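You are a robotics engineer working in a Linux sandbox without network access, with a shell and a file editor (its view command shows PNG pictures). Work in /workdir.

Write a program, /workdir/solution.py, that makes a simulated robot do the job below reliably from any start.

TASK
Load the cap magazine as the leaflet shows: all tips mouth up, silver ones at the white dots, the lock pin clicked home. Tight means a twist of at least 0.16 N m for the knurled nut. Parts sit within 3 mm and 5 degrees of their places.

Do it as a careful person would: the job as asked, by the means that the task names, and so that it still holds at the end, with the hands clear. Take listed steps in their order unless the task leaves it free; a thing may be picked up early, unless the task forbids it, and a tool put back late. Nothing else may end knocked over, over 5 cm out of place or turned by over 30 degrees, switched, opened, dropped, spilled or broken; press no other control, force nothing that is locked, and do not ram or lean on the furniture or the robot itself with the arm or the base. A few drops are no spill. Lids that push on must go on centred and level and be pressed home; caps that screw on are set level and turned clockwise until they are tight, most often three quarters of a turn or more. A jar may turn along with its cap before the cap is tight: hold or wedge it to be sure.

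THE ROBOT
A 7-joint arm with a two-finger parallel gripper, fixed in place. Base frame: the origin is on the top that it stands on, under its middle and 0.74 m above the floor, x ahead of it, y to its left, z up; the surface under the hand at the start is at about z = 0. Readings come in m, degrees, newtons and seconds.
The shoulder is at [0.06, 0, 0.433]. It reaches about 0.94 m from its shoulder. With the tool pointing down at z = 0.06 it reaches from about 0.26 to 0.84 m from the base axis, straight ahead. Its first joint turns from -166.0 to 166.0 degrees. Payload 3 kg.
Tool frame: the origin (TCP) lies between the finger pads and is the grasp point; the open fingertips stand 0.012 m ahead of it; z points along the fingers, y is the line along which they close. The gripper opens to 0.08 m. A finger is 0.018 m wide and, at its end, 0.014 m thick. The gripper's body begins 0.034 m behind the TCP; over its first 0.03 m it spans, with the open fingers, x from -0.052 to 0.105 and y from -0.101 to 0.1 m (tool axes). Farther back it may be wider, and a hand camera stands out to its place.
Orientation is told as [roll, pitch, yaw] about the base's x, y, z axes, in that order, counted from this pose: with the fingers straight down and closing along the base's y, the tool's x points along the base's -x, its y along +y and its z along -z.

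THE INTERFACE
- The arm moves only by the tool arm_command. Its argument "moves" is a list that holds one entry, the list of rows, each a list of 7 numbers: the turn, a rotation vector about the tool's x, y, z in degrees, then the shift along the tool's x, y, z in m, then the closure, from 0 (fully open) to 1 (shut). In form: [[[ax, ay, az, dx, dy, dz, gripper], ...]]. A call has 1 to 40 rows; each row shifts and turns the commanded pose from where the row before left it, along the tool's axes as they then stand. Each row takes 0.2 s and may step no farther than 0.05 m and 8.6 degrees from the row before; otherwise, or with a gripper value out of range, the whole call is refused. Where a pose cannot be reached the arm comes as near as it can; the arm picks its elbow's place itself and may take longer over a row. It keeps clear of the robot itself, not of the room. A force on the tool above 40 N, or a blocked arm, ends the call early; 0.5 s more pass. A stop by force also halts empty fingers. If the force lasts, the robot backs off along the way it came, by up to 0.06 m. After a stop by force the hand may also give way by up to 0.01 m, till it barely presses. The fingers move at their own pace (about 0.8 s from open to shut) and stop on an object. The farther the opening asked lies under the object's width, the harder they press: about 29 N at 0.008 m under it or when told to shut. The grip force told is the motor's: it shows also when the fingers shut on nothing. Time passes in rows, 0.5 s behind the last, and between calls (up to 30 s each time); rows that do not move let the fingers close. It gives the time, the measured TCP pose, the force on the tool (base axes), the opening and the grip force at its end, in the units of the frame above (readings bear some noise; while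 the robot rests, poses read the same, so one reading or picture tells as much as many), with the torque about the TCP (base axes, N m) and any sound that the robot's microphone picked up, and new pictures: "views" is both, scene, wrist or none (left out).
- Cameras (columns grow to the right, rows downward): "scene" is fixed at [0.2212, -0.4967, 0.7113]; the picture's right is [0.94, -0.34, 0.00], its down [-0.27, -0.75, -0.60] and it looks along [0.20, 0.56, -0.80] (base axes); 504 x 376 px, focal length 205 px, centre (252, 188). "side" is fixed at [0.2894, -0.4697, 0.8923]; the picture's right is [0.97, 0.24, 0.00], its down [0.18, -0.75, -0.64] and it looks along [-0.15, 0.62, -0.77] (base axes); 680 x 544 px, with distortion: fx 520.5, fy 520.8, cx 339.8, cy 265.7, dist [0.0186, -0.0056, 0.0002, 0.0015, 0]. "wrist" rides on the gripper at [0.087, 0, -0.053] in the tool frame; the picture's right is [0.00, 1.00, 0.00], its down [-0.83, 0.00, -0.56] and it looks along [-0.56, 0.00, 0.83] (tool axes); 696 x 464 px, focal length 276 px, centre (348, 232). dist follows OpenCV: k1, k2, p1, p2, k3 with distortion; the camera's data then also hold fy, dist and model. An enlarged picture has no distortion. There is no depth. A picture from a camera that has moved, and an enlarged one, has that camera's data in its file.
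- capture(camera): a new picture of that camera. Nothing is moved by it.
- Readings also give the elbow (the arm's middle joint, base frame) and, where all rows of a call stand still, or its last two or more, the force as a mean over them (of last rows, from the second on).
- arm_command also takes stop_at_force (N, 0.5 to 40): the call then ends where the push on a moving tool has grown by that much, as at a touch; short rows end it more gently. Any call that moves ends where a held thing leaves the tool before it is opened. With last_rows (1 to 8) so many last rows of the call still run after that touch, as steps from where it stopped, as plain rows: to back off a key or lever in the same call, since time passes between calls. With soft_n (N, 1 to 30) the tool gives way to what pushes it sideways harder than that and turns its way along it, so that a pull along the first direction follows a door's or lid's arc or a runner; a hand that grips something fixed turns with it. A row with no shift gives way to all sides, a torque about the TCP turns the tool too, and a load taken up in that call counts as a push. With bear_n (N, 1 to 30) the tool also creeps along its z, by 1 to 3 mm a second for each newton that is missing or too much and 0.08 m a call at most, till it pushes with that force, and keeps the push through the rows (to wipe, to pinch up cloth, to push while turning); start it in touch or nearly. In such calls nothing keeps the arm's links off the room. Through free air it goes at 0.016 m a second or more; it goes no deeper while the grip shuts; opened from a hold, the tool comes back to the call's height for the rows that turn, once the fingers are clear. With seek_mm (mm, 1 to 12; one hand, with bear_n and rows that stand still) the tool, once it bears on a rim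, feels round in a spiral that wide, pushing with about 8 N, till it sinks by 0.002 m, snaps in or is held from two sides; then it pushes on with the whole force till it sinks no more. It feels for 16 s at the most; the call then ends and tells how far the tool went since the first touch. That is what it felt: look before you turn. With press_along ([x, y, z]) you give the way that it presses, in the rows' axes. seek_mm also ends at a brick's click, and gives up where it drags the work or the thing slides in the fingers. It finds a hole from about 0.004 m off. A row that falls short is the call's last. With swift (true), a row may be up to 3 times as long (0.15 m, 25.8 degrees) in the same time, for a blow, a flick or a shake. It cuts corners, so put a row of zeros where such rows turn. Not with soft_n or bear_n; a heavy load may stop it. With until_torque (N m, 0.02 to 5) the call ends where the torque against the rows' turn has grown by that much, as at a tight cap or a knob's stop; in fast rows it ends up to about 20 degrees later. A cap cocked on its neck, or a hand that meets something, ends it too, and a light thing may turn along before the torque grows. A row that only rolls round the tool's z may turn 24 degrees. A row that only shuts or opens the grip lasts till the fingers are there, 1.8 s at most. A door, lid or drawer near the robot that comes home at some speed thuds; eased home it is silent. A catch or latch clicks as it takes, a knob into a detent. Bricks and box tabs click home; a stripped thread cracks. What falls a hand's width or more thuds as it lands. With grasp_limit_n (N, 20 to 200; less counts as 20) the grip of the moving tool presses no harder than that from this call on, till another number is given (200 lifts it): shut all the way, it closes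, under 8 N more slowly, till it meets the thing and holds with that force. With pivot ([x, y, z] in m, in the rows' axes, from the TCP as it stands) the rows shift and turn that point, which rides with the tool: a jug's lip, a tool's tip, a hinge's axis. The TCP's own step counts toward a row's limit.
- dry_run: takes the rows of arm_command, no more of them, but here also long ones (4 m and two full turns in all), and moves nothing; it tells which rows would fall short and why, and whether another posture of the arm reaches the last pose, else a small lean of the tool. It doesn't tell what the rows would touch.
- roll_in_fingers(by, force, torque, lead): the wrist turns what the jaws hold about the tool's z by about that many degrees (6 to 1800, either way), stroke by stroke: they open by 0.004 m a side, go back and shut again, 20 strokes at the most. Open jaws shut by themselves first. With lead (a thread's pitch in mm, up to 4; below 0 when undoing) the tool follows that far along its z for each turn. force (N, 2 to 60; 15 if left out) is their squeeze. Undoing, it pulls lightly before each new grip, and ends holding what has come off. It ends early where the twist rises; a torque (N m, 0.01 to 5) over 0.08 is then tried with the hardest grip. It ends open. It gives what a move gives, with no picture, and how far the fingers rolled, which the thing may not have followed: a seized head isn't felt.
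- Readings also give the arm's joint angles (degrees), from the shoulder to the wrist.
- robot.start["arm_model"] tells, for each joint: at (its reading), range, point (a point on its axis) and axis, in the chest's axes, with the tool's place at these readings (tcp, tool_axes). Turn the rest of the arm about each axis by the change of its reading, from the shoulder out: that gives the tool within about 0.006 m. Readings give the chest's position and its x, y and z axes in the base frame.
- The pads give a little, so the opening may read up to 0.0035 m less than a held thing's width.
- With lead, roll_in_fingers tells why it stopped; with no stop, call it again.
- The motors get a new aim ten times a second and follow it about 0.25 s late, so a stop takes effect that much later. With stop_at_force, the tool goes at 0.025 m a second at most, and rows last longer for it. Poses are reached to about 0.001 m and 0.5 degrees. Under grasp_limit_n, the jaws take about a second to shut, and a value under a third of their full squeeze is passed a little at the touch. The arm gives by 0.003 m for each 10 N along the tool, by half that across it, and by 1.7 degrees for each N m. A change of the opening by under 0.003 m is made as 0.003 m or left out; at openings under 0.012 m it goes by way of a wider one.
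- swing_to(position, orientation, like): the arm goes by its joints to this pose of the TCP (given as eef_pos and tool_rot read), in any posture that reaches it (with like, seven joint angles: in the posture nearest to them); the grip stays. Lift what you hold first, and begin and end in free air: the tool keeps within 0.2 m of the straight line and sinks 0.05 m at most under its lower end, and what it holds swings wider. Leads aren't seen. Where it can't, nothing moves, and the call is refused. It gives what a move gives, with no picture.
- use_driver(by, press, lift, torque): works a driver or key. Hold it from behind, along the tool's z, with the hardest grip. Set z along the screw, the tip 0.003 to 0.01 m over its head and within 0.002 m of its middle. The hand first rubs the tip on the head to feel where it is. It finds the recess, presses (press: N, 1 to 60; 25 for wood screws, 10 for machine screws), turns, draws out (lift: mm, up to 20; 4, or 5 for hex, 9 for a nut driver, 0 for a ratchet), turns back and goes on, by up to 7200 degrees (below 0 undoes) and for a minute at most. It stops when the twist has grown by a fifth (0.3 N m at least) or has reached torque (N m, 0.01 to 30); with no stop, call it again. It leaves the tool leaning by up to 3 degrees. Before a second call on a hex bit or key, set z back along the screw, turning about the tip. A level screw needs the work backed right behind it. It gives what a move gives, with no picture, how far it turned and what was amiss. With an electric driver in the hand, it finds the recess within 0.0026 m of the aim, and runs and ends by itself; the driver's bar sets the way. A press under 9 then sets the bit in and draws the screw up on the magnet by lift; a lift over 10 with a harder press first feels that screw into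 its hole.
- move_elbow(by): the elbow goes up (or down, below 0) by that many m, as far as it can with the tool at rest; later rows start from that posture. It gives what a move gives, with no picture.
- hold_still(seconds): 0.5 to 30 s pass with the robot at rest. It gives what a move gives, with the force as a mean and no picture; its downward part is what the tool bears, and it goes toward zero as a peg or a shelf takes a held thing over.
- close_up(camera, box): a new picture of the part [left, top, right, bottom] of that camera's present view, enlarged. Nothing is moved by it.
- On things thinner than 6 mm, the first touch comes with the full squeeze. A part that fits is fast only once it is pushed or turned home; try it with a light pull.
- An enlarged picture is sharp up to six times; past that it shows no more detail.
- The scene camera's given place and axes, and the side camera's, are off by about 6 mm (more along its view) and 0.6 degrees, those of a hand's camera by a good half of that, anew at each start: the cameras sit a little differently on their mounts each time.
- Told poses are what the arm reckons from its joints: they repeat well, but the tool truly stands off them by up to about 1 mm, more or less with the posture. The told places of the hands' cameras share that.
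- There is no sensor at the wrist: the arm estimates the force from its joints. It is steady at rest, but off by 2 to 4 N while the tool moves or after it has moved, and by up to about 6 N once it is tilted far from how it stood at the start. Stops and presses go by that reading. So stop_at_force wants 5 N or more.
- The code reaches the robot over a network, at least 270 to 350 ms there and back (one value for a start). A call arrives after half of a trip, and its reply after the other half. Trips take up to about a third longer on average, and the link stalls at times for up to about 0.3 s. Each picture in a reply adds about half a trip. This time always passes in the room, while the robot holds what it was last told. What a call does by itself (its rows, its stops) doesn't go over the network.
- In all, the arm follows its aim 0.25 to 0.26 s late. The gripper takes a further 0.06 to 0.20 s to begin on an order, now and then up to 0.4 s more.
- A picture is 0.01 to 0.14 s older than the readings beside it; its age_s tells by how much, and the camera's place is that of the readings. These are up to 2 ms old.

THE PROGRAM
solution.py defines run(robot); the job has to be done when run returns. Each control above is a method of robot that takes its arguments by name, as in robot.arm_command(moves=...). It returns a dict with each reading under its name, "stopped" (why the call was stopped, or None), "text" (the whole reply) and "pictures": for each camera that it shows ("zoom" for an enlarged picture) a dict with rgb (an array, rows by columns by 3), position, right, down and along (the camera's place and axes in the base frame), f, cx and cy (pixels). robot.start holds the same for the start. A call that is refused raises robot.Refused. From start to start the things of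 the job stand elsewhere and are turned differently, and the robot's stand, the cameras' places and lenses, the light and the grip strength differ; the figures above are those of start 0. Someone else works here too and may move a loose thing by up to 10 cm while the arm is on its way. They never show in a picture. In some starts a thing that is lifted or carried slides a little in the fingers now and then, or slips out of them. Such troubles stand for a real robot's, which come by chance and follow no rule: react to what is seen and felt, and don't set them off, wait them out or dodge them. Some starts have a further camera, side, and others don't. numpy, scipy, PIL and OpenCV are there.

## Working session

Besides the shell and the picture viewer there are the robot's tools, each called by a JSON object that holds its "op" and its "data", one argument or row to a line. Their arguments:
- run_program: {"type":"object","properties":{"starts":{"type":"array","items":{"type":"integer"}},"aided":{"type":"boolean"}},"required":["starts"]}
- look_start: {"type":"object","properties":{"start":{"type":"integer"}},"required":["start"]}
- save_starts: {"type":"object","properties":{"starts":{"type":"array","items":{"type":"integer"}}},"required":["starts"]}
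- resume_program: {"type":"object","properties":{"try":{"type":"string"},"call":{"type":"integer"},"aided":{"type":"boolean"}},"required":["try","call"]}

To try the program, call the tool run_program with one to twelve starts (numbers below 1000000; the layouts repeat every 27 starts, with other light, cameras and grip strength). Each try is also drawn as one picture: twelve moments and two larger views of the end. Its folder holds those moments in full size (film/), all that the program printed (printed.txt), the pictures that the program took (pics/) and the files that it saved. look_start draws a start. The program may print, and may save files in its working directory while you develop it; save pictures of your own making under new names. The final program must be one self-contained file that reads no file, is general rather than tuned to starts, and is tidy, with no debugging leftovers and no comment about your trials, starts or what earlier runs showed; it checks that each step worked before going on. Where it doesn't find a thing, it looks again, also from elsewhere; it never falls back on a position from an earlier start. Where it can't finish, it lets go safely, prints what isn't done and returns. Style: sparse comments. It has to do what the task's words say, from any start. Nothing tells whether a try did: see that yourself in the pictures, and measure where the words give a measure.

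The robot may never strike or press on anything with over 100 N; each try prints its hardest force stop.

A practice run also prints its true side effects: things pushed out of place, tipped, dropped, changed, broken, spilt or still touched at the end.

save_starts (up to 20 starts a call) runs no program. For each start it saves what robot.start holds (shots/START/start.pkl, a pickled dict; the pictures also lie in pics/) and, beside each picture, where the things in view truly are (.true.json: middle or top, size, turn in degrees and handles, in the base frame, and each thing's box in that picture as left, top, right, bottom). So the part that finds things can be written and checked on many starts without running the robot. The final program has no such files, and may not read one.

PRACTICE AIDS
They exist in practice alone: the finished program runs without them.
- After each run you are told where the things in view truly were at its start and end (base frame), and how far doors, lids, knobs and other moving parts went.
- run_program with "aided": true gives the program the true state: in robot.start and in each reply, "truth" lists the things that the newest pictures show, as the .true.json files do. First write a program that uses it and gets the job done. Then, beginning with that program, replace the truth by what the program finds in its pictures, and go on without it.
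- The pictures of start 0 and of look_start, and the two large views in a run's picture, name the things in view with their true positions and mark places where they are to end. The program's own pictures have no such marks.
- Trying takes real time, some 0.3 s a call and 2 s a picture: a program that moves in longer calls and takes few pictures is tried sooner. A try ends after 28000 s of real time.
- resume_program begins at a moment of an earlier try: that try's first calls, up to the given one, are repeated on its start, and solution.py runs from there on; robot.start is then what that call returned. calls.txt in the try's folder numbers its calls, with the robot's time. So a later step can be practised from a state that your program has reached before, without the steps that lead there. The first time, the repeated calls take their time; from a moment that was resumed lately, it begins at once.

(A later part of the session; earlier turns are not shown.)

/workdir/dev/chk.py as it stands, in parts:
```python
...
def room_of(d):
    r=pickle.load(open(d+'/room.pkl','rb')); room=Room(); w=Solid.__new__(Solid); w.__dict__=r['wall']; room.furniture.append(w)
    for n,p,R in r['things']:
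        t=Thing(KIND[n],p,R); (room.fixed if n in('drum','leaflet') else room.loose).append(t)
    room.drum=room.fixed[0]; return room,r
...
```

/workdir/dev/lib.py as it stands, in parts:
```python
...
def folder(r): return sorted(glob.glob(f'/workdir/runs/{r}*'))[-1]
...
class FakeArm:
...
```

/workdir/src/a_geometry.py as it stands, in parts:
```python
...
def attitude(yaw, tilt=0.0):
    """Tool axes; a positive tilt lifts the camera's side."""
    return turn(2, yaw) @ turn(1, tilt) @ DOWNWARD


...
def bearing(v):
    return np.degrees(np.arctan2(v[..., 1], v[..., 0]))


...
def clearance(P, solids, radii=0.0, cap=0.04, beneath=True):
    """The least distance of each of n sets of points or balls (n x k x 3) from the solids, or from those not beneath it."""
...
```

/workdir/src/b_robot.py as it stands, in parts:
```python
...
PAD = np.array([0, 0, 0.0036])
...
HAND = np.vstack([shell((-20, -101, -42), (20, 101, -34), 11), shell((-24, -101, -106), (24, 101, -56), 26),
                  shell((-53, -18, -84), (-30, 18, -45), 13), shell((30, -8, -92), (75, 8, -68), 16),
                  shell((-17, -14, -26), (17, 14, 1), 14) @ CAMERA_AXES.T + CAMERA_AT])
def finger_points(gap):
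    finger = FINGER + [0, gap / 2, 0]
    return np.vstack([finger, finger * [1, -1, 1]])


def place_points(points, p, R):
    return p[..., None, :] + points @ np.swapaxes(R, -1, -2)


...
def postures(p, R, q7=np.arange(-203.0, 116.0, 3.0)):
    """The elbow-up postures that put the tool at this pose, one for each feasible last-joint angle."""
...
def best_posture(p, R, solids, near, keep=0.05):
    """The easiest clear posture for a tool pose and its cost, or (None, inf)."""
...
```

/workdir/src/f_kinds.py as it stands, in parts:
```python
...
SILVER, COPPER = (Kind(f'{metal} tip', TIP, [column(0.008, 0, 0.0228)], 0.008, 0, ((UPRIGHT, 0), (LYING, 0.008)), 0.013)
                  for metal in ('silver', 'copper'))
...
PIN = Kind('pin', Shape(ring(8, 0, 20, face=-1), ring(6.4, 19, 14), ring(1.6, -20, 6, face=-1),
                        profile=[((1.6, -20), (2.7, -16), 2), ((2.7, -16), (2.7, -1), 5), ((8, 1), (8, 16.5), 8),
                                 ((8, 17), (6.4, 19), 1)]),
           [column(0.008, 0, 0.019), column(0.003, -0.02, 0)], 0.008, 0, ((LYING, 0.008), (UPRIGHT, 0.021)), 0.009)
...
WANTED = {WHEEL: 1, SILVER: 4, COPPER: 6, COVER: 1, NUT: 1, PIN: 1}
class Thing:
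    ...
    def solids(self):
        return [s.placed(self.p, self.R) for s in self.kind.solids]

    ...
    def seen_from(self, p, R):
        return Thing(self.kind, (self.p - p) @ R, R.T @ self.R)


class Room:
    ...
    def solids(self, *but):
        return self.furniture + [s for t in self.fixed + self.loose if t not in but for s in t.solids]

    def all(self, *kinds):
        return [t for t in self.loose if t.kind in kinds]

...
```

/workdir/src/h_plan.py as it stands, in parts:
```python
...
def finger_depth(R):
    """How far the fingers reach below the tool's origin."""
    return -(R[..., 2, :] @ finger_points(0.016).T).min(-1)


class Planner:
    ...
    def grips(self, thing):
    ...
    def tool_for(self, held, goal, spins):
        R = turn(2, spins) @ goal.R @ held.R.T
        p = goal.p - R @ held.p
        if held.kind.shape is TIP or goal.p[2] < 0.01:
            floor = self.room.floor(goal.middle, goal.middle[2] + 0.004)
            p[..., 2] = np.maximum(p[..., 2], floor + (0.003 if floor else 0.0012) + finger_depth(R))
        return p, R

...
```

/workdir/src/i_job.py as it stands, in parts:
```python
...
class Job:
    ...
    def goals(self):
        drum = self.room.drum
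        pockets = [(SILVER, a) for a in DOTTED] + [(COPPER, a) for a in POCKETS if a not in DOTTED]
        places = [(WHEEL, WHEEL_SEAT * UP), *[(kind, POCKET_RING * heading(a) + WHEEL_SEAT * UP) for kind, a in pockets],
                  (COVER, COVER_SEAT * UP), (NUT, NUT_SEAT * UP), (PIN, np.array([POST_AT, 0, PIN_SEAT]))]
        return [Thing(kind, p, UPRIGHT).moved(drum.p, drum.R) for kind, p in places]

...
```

```bash
cd /workdir && cat > tmp/t1.py <<'E'
exec(open('dev/chk.py').read().split("if __name__")[0])
for r,kind in (('025_start25',PIN),('025_start5',PIN),('025_start15',COPPER),('025_start23',PIN)):
    room,rr=room_of(folder(r)); t=[t for t in room.all(kind) if t.R[2,2]<.5][0]
    room.loose=[x for x in room.loose if x is t or x.kind not in WANTED]
    print(r,t.p,bearing(t.R[:,2]))
    yaw, tilt = np.reshape(np.meshgrid(bearing(t.R[:,2]) + np.array([0, 180]), (0, 46, 41, 51, -30)), (2, -1))
    R=attitude(yaw,tilt); p=t.p+.0125*t.R[:,2]-R@PAD; p[:,2]=np.maximum(p[:,2],.0015+finger_depth(R)); S=room.solids(t)
    f=clearance(place_points(finger_points(.03),p,R),S,beneath=False); h=clearance(place_points(HAND,p,R),S)
    for i in range(len(p)):
        q,c=best_posture(p[i],R[i],S,np.zeros(7)); print('  ',round(yaw[i]),tilt[i],(p[i]*1000).round(),round(f[i]*1000,1),round(h[i]*1000,1),len(postures(p[i],R[i])),round(c))
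E
python3 tmp/t1.py
```

```text
025_start25 [ 0.4034 -0.2434  0.008 ] 84.08359300045774
   84 0.0 [ 405. -231.   14.] 16.2 -16.8 79 19
   264 0.0 [ 405. -231.   14.] 16.2 -16.8 78 20
   84 46.0 [ 405. -228.   15.] 18.7 2.7 91 25Traceback (most recent call last):
  File "/workdir/tmp/t1.py", line 10, in <module>
    q,c=best_posture(p[i],R[i],S,np.zeros(7)); print('  ',round(yaw[i]),tilt[i],(p[i]*1000).round(),round(f[i]*1000,1),round(h[i]*1000,1),len(postures(p[i],R[i])),round(c))
                                                                                                                                                                   ~~~~~^^^
OverflowError: cannot convert float infinity to integer
```

```bash
cd /workdir && sed -i 's/round(c))$/np.round(c))/' tmp/t1.py && python3 tmp/t1.py
```

```text
025_start25 [ 0.4034 -0.2434  0.008 ] 84.08359300045774
   84 0.0 [ 405. -231.   14.] 16.2 -16.8 79 19.0
   264 0.0 [ 405. -231.   14.] 16.2 -16.8 78 20.0
   84 46.0 [ 405. -228.   15.] 18.7 2.7 91 25.0
   264 46.0 [ 404. -234.   15.] 8.1 -44.0 27 inf
   84 41.0 [ 405. -229.   15.] 18.4 1.6 101 24.0
   264 41.0 [ 404. -233.   15.] 10.0 -39.2 29 inf
   84 51.0 [ 405. -228.   14.] 18.3 1.3 80 28.0
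   264 51.0 [ 404. -234.   14.] 5.8 -50.8 28 inf
   84 -30.0 [ 405. -233.   15.] 13.7 -33.2 33 inf
   264 -30.0 [ 405. -229.   15.] 17.7 -2.1 109 26.0
025_start5 [0.36  0.068 0.008] -97.25831909405608
   -97 0.0 [358.  56.  14.] 33.7 -2.2 98 27.0
   83 0.0 [358.  56.  14.] 33.7 -2.2 103 27.0
   -97 46.0 [358.  53.  15.] 16.9 7.9 91 24.0
   83 46.0 [359.  58.  15.] 15.7 -14.5 35 22.0
   -97 41.0 [358.  53.  15.] 18.5 9.3 101 23.0
   83 41.0 [359.  58.  15.] 17.4 -12.7 37 22.0
   -97 51.0 [358.  53.  14.] 16.7 1.6 76 24.0
   83 51.0 [359.  58.  14.] 14.2 -16.4 32 24.0
   -97 -30.0 [359.  57.  15.] 20.2 -8.9 47 27.0
   83 -30.0 [358.  54.  15.] 22.5 1.6 108 27.0
025_start15 [0.3824 0.7339 0.008 ] 101.5549060172115
   102 0.0 [380. 746.  14.] 28.1 32.8 0 inf
   282 0.0 [380. 746.  14.] 28.1 32.8 0 inf
   102 46.0 [379. 749.  15.] 28.6 7.9 0 inf
   282 46.0 [380. 744.  15.] 13.1 -7.1 17 28.0
   102 41.0 [379. 748.  15.] 28.7 14.2 0 inf
   282 41.0 [380. 744.  15.] 14.0 -0.8 13 30.0
   102 51.0 [379. 749.  14.] 28.6 1.6 0 inf
   282 51.0 [380. 743.  14.] 12.3 -5.2 17 30.0
   102 -30.0 [380. 744.  15.] 16.8 -3.2 17 24.0
   282 -30.0 [380. 748.  15.] 28.7 5.2 0 inf
025_start23 [0.4549 0.4242 0.008 ] 136.63059008313382
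   137 0.0 [446. 433.  14.] 22.5 -5.8 31 17.0
   317 0.0 [446. 433.  14.] 22.5 -5.8 23 20.0
   137 46.0 [444. 435.  15.] 12.8 -40.1 23 inf
   317 46.0 [448. 431.  15.] 24.7 7.9 26 24.0
   137 41.0 [444. 434.  15.] 15.4 -32.6 25 inf
   317 41.0 [448. 431.  15.] 24.4 11.7 26 20.0
   137 51.0 [444. 435.  14.] 10.3 -47.4 23 inf
   317 51.0 [448. 431.  14.] 25.0 1.6 24 28.0
   137 -30.0 [447. 432.  15.] 23.8 -6.2 29 22.0
   317 -30.0 [444. 434.  15.] 19.6 -39.7 15 inf
```

```bash
cd /workdir && cat > tmp/t1.py <<'E'
exec(open('dev/chk.py').read().split("if __name__")[0])
room,rr=room_of(folder('025_start23')); t=room.all(PIN)[0]
room.loose=[x for x in room.loose if x is t or x.kind not in WANTED]
job=Job.__new__(Job); job.room=room; arm=FakeArm(); arm.q=np.array([20,0,0,120,0,60,20.]); arm.p=room.drum.p; pl=Planner(arm,room)
G=job.goals(); room.fixed+=G[:-1]
for g in pl.grips(t):
    held=t.seen_from(g.p,g.R); p,R=pl.tool_for(held,G[-1],np.arange(0,360,20)); S=room.solids()
    f=clearance(place_points(finger_points(.024),p,R),S,beneath=False); h=clearance(place_points(HAND,p,R),S)
    for i in range(len(p)):
        q,c=best_posture(p[i],R[i],S,np.zeros(7)); print('  ',round(bearing(R[i][:,1])-90),np.degrees(np.arcsin(R[i][2,0])).round(),(p[i]*1000).round(),round(f[i]*1000,1),round(h[i]*1000,1),len(postures(p[i],R[i])),np.round(c))
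    break
E
python3 tmp/t1.py
```

```text
   -180 44.0 [573. 275.  65.] 0.1 -32.3 10 inf
   -160 44.0 [574. 272.  65.] -6.4 -32.3 14 inf
   -140 44.0 [575. 270.  65.] -6.4 -32.3 13 inf
   -120 44.0 [577. 269.  65.] -7.3 -32.3 8 inf
   -100 44.0 [579. 268.  65.] -6.4 -32.3 7 inf
   -80 44.0 [581. 268.  65.] -6.4 -32.3 0 inf
   -60 44.0 [583. 269.  65.] 0.1 -32.3 0 inf
   -40 44.0 [585. 270.  65.] 0.1 -32.3 0 inf
   -20 44.0 [586. 272.  65.] 0.1 -32.3 0 inf
   0 44.0 [587. 274.  65.] 0.1 -32.3 0 inf
   20 44.0 [586. 277.  65.] 0.1 -32.3 0 inf
   40 44.0 [585. 279.  65.] 0.1 -32.3 0 inf
   60 44.0 [583. 280.  65.] 0.1 -32.3 0 inf
   80 44.0 [581. 281.  65.] -6.4 -32.3 0 inf
   -260 44.0 [579. 281.  65.] -6.4 -32.3 0 inf
   -240 44.0 [577. 280.  65.] -7.3 -32.3 0 inf
   -220 44.0 [575. 279.  65.] -6.4 -32.3 0 inf
   -200 44.0 [574. 277.  65.] -6.4 -32.3 8 inf
```

```bash
cd /workdir && ls -la . src dev && wc -l src/*.py dev/*.py && cat x.sh
```

```text
.:
total 100
drwxr-xr-x  9 agent agent  4096 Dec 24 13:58 .
drwxr-xr-x 22 root  root   4096 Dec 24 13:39 ..
drwxr-xr-x  2 agent agent  4096 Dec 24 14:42 dev
drwxr-xr-x  2 agent agent  4096 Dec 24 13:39 pics
drwxr-xr-x 36 agent agent  4096 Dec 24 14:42 runs
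drwxr-xr-x 29 agent agent  4096 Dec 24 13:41 shots
-rw-r--r--  1 agent agent 56919 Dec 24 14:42 solution.py
drwxr-xr-x  2 agent agent  4096 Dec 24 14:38 src
drwxr-xr-x  3 agent agent  4096 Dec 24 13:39 start0
drwxr-xr-x  2 agent agent  4096 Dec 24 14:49 tmp
-rwxr-xr-x  1 agent agent   154 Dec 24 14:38 x.sh

dev:
total 152
drwxr-xr-x 2 agent agent  4096 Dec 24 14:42 .
drwxr-xr-x 9 agent agent  4096 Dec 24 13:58 ..
-rw-r--r-- 1 agent agent  3550 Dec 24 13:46 base.py
-rw-r--r-- 1 agent agent  2219 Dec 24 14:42 chk.py
-rw-r--r-- 1 agent agent  2035 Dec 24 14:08 common.py
-rw-r--r-- 1 agent agent   945 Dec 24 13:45 e1.py
-rw-r--r-- 1 agent agent   852 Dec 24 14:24 e10.py
-rw-r--r-- 1 agent agent   708 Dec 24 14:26 e11.py
-rw-r--r-- 1 agent agent  1669 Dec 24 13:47 e2.py
-rw-r--r-- 1 agent agent  1105 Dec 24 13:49 e3.py
-rw-r--r-- 1 agent agent  1709 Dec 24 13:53 e4.py
-rw-r--r-- 1 agent agent  2079 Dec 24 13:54 e5.py
-rw-r--r-- 1 agent agent  1699 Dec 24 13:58 e6.py
-rw-r--r-- 1 agent agent  3072 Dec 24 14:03 e7.py
-rw-r--r-- 1 agent agent   259 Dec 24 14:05 e8.py
-rw-r--r-- 1 agent agent  3340 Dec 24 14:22 e9.py
-rw-r--r-- 1 agent agent  3322 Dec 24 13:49 fit.py
-rw-r--r-- 1 agent agent  6201 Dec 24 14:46 hook.py
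-rw-r--r-- 1 agent agent  2210 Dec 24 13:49 kin.py
-rw-r--r-- 1 agent agent 61426 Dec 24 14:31 layouts.pkl
-rw-r--r-- 1 agent agent  2071 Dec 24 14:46 lib.py
-rw-r--r-- 1 agent agent   861 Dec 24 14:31 mklay.py
-rw-r--r-- 1 agent agent   608 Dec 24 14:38 s1.py

src:
total 92
drwxr-xr-x 2 agent agent  4096 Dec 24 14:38 .
drwxr-xr-x 9 agent agent  4096 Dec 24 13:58 ..
-rw-r--r-- 1 agent agent  3649 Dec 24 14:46 a_geometry.py
-rw-r--r-- 1 agent agent  8136 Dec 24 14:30 b_robot.py
-rw-r--r-- 1 agent agent  5104 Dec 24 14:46 c_arm.py
-rw-r--r-- 1 agent agent  4988 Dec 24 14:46 d_picture.py
-rw-r--r-- 1 agent agent  6523 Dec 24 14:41 e_shapes.py
-rw-r--r-- 1 agent agent  5964 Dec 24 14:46 f_kinds.py
-rw-r--r-- 1 agent agent 15234 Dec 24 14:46 g_sight.py
-rw-r--r-- 1 agent agent  7458 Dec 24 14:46 h_plan.py
-rw-r--r-- 1 agent agent 13005 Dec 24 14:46 i_job.py
   129 src/a_geometry.py
   166 src/b_robot.py
   113 src/c_arm.py
   104 src/d_picture.py
   132 src/e_shapes.py
   112 src/f_kinds.py
   255 src/g_sight.py
   141 src/h_plan.py
   286 src/i_job.py
    62 dev/base.py
    26 dev/chk.py
    28 dev/common.py
    20 dev/e1.py
    12 dev/e10.py
     9 dev/e11.py
    25 dev/e2.py
    20 dev/e3.py
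    25 dev/e4.py
    31 dev/e5.py
    28 dev/e6.py
    38 dev/e7.py
     5 dev/e8.py
    36 dev/e9.py
    58 dev/fit.py
   101 dev/hook.py
    37 dev/kin.py
    36 dev/lib.py
    13 dev/mklay.py
     8 dev/s1.py
  2056 total
#!/bin/bash
# dev build: sources + logging hooks (+ an experiment that overrides run)
cd /workdir; cat src/*.py dev/hook.py ${1:+dev/$1.py} > solution.py
```

```bash
cd /workdir && cat src/a_geometry.py src/b_robot.py src/c_arm.py
```

```text
"""Loads the cap magazine: wheel, silver tips, copper tips, cover, nut, lock pin."""
import heapq
import re
from functools import cached_property

import cv2
import numpy as np
from scipy.optimize import least_squares
from scipy.spatial.transform import Rotation

UP = np.array([0.0, 0.0, 1.0])
DOWNWARD = np.diag([-1.0, 1.0, -1.0])


class Trouble(Exception):
    """A step did not work out."""


class Again(Trouble):
    """A step has to be planned anew; nothing has been lost from sight."""


# ---------------------------------------------------------------- geometry

def turn(axis, degrees):
    a = np.radians(np.asarray(degrees, float))
    i, j = (axis + 1) % 3, (axis + 2) % 3
    M = np.zeros(a.shape + (3, 3))
    M[..., axis, axis] = 1
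    M[..., i, i] = M[..., j, j] = np.cos(a)
    M[..., j, i] = np.sin(a)
    M[..., i, j] = -np.sin(a)
    return M


def spin(vector):
    return Rotation.from_rotvec(vector).as_matrix()


def attitude(yaw, tilt=0.0):
    """Tool axes; a positive tilt lifts the camera's side."""
    return turn(2, yaw) @ turn(1, tilt) @ DOWNWARD


def heading(degrees):
    a = np.radians(degrees)
    return np.stack([np.cos(a), np.sin(a), 0 * a], -1)


def bearing(v):
    return np.degrees(np.arctan2(v[..., 1], v[..., 0]))


def wrap(degrees, period=360):
    return (degrees + period / 2) % period - period / 2


def length(v):
    return np.linalg.norm(v, axis=-1)


def unit(v):
    return v / np.maximum(length(v), 1e-12)[..., None]


def apart(a, b):
    return length(np.asarray(a)[..., :2] - np.asarray(b)[..., :2])


def at_height(p, z):
    return np.array([p[0], p[1], z])


def angle_between(a, b):
    return np.degrees(np.arccos(np.clip((unit(a) * unit(b)).sum(-1), -1, 1)))


def rotation_between(A, B):
    return np.degrees(np.arccos(np.clip(((A * B).sum((-1, -2)) - 1) / 2, -1, 1)))


def swivel(a, b):
    """The least rotation that takes direction a to direction b."""
    return spin(unit(np.cross(a, b)) * np.radians(angle_between(a, b)))


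class Solid:
    """A convex obstacle, given by its outward planes and its corners."""

    def __init__(self, normals, corners):
        self.normals, self.corners = unit(np.array(normals, float)), np.array(corners, float)
        self.offsets = (self.normals @ self.corners.T).max(1)
        self.low, self.high = self.corners.min(0), self.corners.max(0)

    def distance(self, P):
        return (self.normals @ P.T - self.offsets[:, None]).max(0)

    def placed(self, p, R):
        return Solid(self.normals @ R.T, p + self.corners @ R.T)


def prism(outline, normals, bottom, top):
    return Solid([*normals, UP, -UP], [at_height(c, z) for c in outline for z in (bottom, top)])


def column(r, bottom, top, at=(0, 0)):
    around = heading(np.arange(0, 360, 22.5))
    return prism(at_height(at, 0) + r * around, around, bottom, top)


def slab(x, y, bottom, top, at=(0, 0)):
    outline = [(at[0] + i * x, at[1] + j * y) for i in (-1, 1) for j in (-1, 1)]
    return prism(outline, heading(np.arange(0, 360, 90.0)), bottom, top)


def clearance(P, solids, radii=0.0, cap=0.04, beneath=True):
    """The least distance of each of n sets of points or balls (n x k x 3) from the solids, or from those not beneath it."""
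    out = np.full(len(P), cap)
    low, high = P.min(1) - cap - np.max(radii), P.max(1) + cap + np.max(radii)
    if not beneath:
        low[:, 2] += cap - 0.0005
    for s in solids:
        near = ((low < s.high) & (high > s.low)).all(1)
        if near.any():
            d = s.distance(P[near].reshape(-1, 3)).reshape(-1, P.shape[1]) - radii
            out[near] = np.minimum(out[near], d.min(1))
    return out


# ---------------------------------------------------------------- the robot's shape and kinematics

SHOULDER = np.array([0.06, 0.0, 0.433])
UPPER_ARM, FOREARM = np.array([0.0825, 0, 0.316]), np.array([-0.0825, 0, 0.384])
WRIST_TO_TOOL = np.array([-0.088, 0, 0.207])
LIMITS = np.array([[-164, 164], [-99, 99], [-164, 164], [6, 174], [-164, 164], [-33, 179], [-209, 119]], float)
FULL_GAP = 0.08
PAD = np.array([0, 0, 0.0036])
CAMERA_AT = np.array([0.0868, 0, -0.0534])
CAMERA_AXES = np.array([[0, -0.8268, -0.5625], [1, 0, 0], [0, -0.5625, 0.8268]])

# Balls (x, y, z, r in mm) on each link, from the shoulder to the hand.
LINK_BALLS = [np.array(balls) / 1000 for balls in (
    [(0, -75, 0, 58), (0, -35, -60, 60)],
    [(0, 75, 0, 58), (0, 35, 60, 60), (0, 0, 120, 58), (0, 0, 180, 58)],
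    [(-82, 0, -80, 60), (-40, 35, -35, 58), (0, 60, 0, 55)],
    [(0, -60, 0, 55), (-40, -35, 40, 58), (-82, 0, 90, 58)],
    [(0, 0, -230, 58), (0, 40, -180, 50), (0, 80, -130, 34), (0, 90, -80, 36), (0, 80, -5, 53), (0, 30, 0, 50)],
    [(0, -5, 0, 50), (-45, 0, 0, 50), (-88, 0, -35, 50), (-88, 0, 15, 48)],
    [(0, 0, -135, 48), (0, -70, -125, 28), (0, 78, -108, 26), (0, -75, -68, 36), (0, 75, -68, 36),
     (93, 0, -65, 26), (-40, 0, -64, 26)])]
BALL_RADII = np.concatenate([b[:, 3] for b in LINK_BALLS])
BALL_LINK = np.concatenate([[i] * len(b) for i, b in enumerate(LINK_BALLS)])
BALL_PAIRS = np.nonzero((BALL_LINK[None] - BALL_LINK[:, None] >= 3)
                        | ((BALL_LINK[None] == 6) & (BALL_LINK[:, None] == 4)))
OUTER_BALLS = (BALL_LINK >= 2) & (np.arange(len(BALL_LINK)) < len(BALL_LINK) - 4)
STAND = [slab(0.175, 0.175, 0.068, 0.101, (-0.028, 0.044)), column(0.112, 0, 0.07), column(0.076, 0.1, 0.24, SHOULDER),
         slab(0.092, 0.085, 0.1, 0.24, (-0.005, 0)), column(0.06, 0.24, 0.49, SHOULDER), column(0.04, 0.1, 1.5, (-0.17, 0.175))]
TABLE = slab(2, 2, -0.1, 0)
LEVERS = np.array([0.6, 0.65, 0.5, 0.5, 0.25, 0.25, 0.12]) * np.pi / 180


def shell(lo, hi, step):
    """Points on the faces of a box given in mm."""
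    axes = [np.linspace(a, b, int(np.ceil((b - a) / step)) + 1) for a, b in zip(lo, hi)]
    P = np.stack(np.meshgrid(*axes), -1).reshape(-1, 3)
    return P[((P == lo) | (P == hi)).any(1)] / 1000


FINGER = np.vstack([shell((-9, 0, -5), (9, 14, 9.5), 7.5), shell((-6.5, 0, 12), (6.5, 14, 12.3), 14),
                    shell((-10, 11, -15), (10, 20, -14), 10), shell((-11, 12, -34), (11, 26, -22), 14)])
FINGER_OUTLINES = [shell((-10, -0.5, -6), (10, 15, 13), 30),
                   np.vstack([shell((-10, 3, -6), (10, 15, -5), 30), shell((-12, 10, -36), (12, 27, -20), 30)])]
HAND = np.vstack([shell((-20, -101, -42), (20, 101, -34), 11), shell((-24, -101, -106), (24, 101, -56), 26),
                  shell((-53, -18, -84), (-30, 18, -45), 13), shell((30, -8, -92), (75, 8, -68), 16),
                  shell((-17, -14, -26), (17, 14, 1), 14) @ CAMERA_AXES.T + CAMERA_AT])


def finger_points(gap):
    finger = FINGER + [0, gap / 2, 0]
    return np.vstack([finger, finger * [1, -1, 1]])


def place_points(points, p, R):
    return p[..., None, :] + points @ np.swapaxes(R, -1, -2)


def chain(q):
    """The place and axes of each link for joint readings q."""
    R1 = turn(2, q[..., 0])
    R2 = R1 @ turn(1, q[..., 1])
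    R3 = R2 @ turn(2, q[..., 2])
    R4 = R3 @ turn(1, q[..., 3])
    R5 = R4 @ turn(2, q[..., 4])
    R6 = R5 @ turn(1, q[..., 5])
    elbow = SHOULDER + R3 @ UPPER_ARM
    wrist = elbow + R4 @ FOREARM
    shoulder = np.broadcast_to(SHOULDER, elbow.shape)
    return [(shoulder, R1), (shoulder, R2), (elbow, R3), (elbow, R4), (wrist, R5), (wrist, R6),
            (wrist + R6 @ WRIST_TO_TOOL, R6 @ turn(2, q[..., 6]))]


def postures(p, R, q7=np.arange(-203.0, 116.0, 3.0)):
    """The elbow-up postures that put the tool at this pose, one for each feasible last-joint angle."""
    R6 = R @ turn(2, -q7)
    d = p - R6 @ WRIST_TO_TOOL - SHOULDER
    a, b = length(UPPER_ARM), length(FOREARM)
    found = []
    with np.errstate(invalid='ignore'):
        q4 = np.degrees(np.arccos((length(d) ** 2 - a * a - b * b) / (2 * a * b))) + angle_between(UPPER_ARM, FOREARM)
        v4 = turn(1, -q4) @ UPPER_ARM + FOREARM
        v6 = np.einsum('nij,ni->nj', R6, d)
        roll = np.degrees(np.arcsin(-v6[:, 1] / v4[:, 0]))
        for q5 in (roll, wrap(180 - roll)):
            q6 = wrap(np.degrees(np.arctan2(v4[:, 0] * np.cos(np.radians(q5)), v4[:, 2])
                                 - np.arctan2(v6[:, 0], v6[:, 2])))
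            R3 = R6 @ turn(1, -q6) @ turn(2, -q5) @ turn(1, -q4)
            for s in (1, -1):
                found.append(np.stack([bearing(s * R3[:, :, 2]), s * np.degrees(np.arccos(R3[:, 2, 2])),
                                       bearing(s * R3[:, 2] * [-1, 1, 0]), q4, q5, q6, q7], 1))
    q = np.vstack(found)
    return q[(joint_room(q) > 2) & (abs(q[:, 2]) < 110) & (q[:, 3] > 30)]


def joint_room(q):
    return np.minimum(q - LIMITS[:, 0], LIMITS[:, 1] - q).min(-1)


def arm_clearance(q, solids):
    """How far each posture keeps from the arm itself and from the solids."""
    balls = np.concatenate([place_points(b[:, :3], *link) for b, link in zip(LINK_BALLS, chain(q))], 1)
    i, j = BALL_PAIRS
    own = (length(balls[:, i] - balls[:, j]) - BALL_RADII[i] - BALL_RADII[j]).min(1)
    return own, clearance(balls[:, OUTER_BALLS], solids, BALL_RADII[OUTER_BALLS])


def best_posture(p, R, solids, near, keep=0.05):
    """The easiest clear posture for a tool pose and its cost, or (None, inf)."""
    q = postures(p, R)
    if not len(q):
        return None, np.inf
    own, room = arm_clearance(q, solids)
    room = np.minimum(own + 0.005, room)
    cost = (0.12 * abs(q[:, 2]) + 0.06 * abs(q[:, 4]) + keep * length(q - near)
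            + 1.5 * np.maximum(18 - joint_room(q), 0) + 0.8 * np.maximum(55 - q[:, 3], 0) + 600 * (0.04 - room))
    cost[room < 0.004] = np.inf
    k = cost.argmin()
    return (q[k], cost[k]) if np.isfinite(cost[k]) else (None, np.inf)


def route(start, goal, points, solids, rng):
    """Postures from start to goal, joined by straight joint moves that keep the arm and the tool's points clear."""
    def state(q):
        p, R = chain(q)[-1]
        own, room = arm_clearance(q, solids)
        return p, own, np.minimum(room, clearance(place_points(points, p, R), solids))

    ends, own_at_ends, room_at_ends = state(np.array([start, goal]))

    def clear(q):
        p, own, room = state(q)
        need = (room_at_ends - 0.002 + 0.15 * length(p[:, None] - ends)).min(1)
        return (room > np.minimum(need, 0.02)) & (own > min(0, own_at_ends.min()) - 0.001)

    def passable(a, b):
        q = np.linspace(a, b, int(abs(b - a) @ LEVERS / 0.012) + 3)[1:-1]
        return clear(q[len(q) % 5 // 2::5]).all() and clear(q).all()

    if passable(start, goal):
        return [goal]
    vias = [best_posture(p + h * UP, R, solids, q, 0.5)[0]
            for q in (start, goal) for p, R in [chain(q)[-1]] for h in (0.04, 0.1, 0.18, 0.3)]
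    scattered = (start + rng.uniform(-0.1, 1.1, (400, 1)) * (goal - start) + [0, -8, 0, -12, 0, 0, 0]
                 + rng.normal(size=(400, 7)) * rng.uniform(0.2, 1, (400, 1)) * [25, 20, 20, 25, 30, 25, 40])
    vias = np.vstack([q for q in vias if q is not None] + [scattered[joint_room(scattered) > 3]])
    nodes = np.vstack([start, goal, vias[clear(vias)][:90]])
    cost = length((nodes[:, None] - nodes) * LEVERS) + 0.15
    queue, came_from = [(0, 0, 0, 0)], {}
    for _ in range(2500):
        if not queue:
            break
        _, spent, node, parent = heapq.heappop(queue)
        if node in came_from or (node and not passable(nodes[parent], nodes[node])):
            continue
        came_from[node] = parent
        if node == 1:
            way = [1]
            while came_from[way[-1]]:
                way.append(came_from[way[-1]])
            return list(nodes[way[::-1]])
        for k in range(1, len(nodes)):
            if k not in came_from:
                heapq.heappush(queue, (spent + cost[node, k] + 1.3 * cost[k, 1] * (k != 1), spent + cost[node, k], k, node))
    raise Trouble('no clear way for the arm')


# ---------------------------------------------------------------- moving

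THREAD_PITCH = 1.25


class Arm:
    """Keeps the readings and the commanded pose (aim, axes), from which all rows are counted."""

    def __init__(self, robot):
        self.robot = robot
        self.take(robot.start)
        self.aim, self.axes = self.p, self.R
        self.closure = float(np.clip(1 - self.gap / FULL_GAP, 0, 1))

    def take(self, reply):
        self.p = np.array(reply['eef_pos'], float)
        self.R = Rotation.from_euler('xyz', reply['tool_rot'], degrees=True).as_matrix() @ DOWNWARD
        self.q = np.array(reply['joint angles'], float)
        self.gap = reply['finger_gap']
        self.stopped = reply['stopped']
        self.text = reply['text']

    def rows(self, way, step):
        poses, rows = [(self.aim, self.axes)], []
        for goal, axes in way:
            p, R = poses[-1]
            vector = Rotation.from_matrix(R.T @ axes).as_rotvec()
            n = int(max(1, np.ceil(length(goal - p) / step), np.ceil(np.degrees(length(vector)) / 6)))
            for i in range(1, n + 1):
                shift = poses[-1][1].T @ (goal - p) / n
                rows.append([*np.degrees(vector / n).tolist(), *shift.tolist(), self.closure])
                poses.append((p + (goal - p) * i / n, R @ spin(vector * i / n)))
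        return poses, rows

    def follow(self, way, step=0.012, **options):
        """Straight moves through poses; False if the arm was stopped."""
        poses, rows = self.rows(way, step)
        for first in range(0, len(rows), 40):
            self.take(self.robot.arm_command(moves=[rows[first:first + 40]], **options))
            if self.stopped:
                row = re.search(r'row (\d+)', self.stopped)
                k = min(first + (int(row[1]) if row else 1), len(rows))
                (start, _), (end, self.axes) = poses[k - 1], poses[k]
                self.aim = start + unit(end - start) * ((self.p - start) @ unit(end - start))
                if 'measured' in self.stopped or length(self.aim - self.p) > 0.003 or rotation_between(self.axes, self.R) > 1.5:
                    self.aim, self.axes = self.p, self.R
                return False
        self.aim, self.axes = poses[-1]
        return True

    def move(self, p, R=None, step=0.012, **options):
        return self.follow([(p, self.axes if R is None else R)], step, **options)

    def feel(self, p, force=7, step=0.004):
        """Moves on to p until it touches something; True if it got there."""
        for _ in range(4):
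            before = self.p
            if self.move(p, step=step, stop_at_force=force):
                return length(self.p - p) < 0.008
            if length(self.p - before) < 0.001:
                break
        return False

    def seek(self, force, width):
        """Bears down and feels round for a hole."""
        self.take(self.robot.arm_command(moves=[[[0] * 6 + [self.closure]] * 3], bear_n=force, seek_mm=width,
                                         press_along=(self.R.T @ -UP).tolist()))
        self.aim, self.axes = self.p, self.R

    def roll(self, degrees, torque):
        """Turns what is between the fingers along a thread, stroke by stroke; ends open."""
        self.take(self.robot.roll_in_fingers(by=degrees, force=20, torque=torque, lead=np.copysign(THREAD_PITCH, degrees).item()))
        self.aim, self.axes, self.closure = self.p, self.R, float(np.clip(1 - self.gap / FULL_GAP, 0, 1))

    def reaches(self, way):
        return 'would fall short' not in self.robot.dry_run(moves=[self.rows(way, 0.02)[1]])['text']

    def settle(self, p, R):
        """Takes out the small errors that friction leaves."""
        self.move(p, R)
        for _ in range(3):
            self.rest()
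            if apart(p, self.p) < 0.0003 and rotation_between(R, self.R) < 0.4:
                break
            self.move(self.aim + p - self.p, R @ self.R.T @ self.axes)

    def swing(self, q, splits=2):
        """A straight joint move, in parts if it is long or refused."""
        start = self.q
        if abs(q - start).max() < 100:
            p, R = chain(q)[-1]
            angles = Rotation.from_matrix(R @ DOWNWARD).as_euler('xyz', degrees=True)
            try:
                self.take(self.robot.swing_to(position=p.tolist(), orientation=angles.tolist(), like=q.tolist()))
                self.aim, self.axes = (self.p, self.R) if self.stopped else (p, R)
                return not self.stopped
            except self.robot.Refused:
                if not splits:
                    return self.follow(list(zip(*chain(np.linspace(start, q, 7)[1:])[-1])), 0.03) and length(self.p - p) < 0.01
                splits -= 1
        return self.swing((start + q) / 2, splits) and self.swing(q, splits)

    def set_gap(self, gap):
        closure = float(np.clip(1 - gap / FULL_GAP, 0, 1))
        if closure != self.closure:
            self.closure = closure
            if not self.move(self.aim):
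                self.move(self.aim)

    def rest(self):
        self.take(self.robot.hold_still(seconds=0.5))
```

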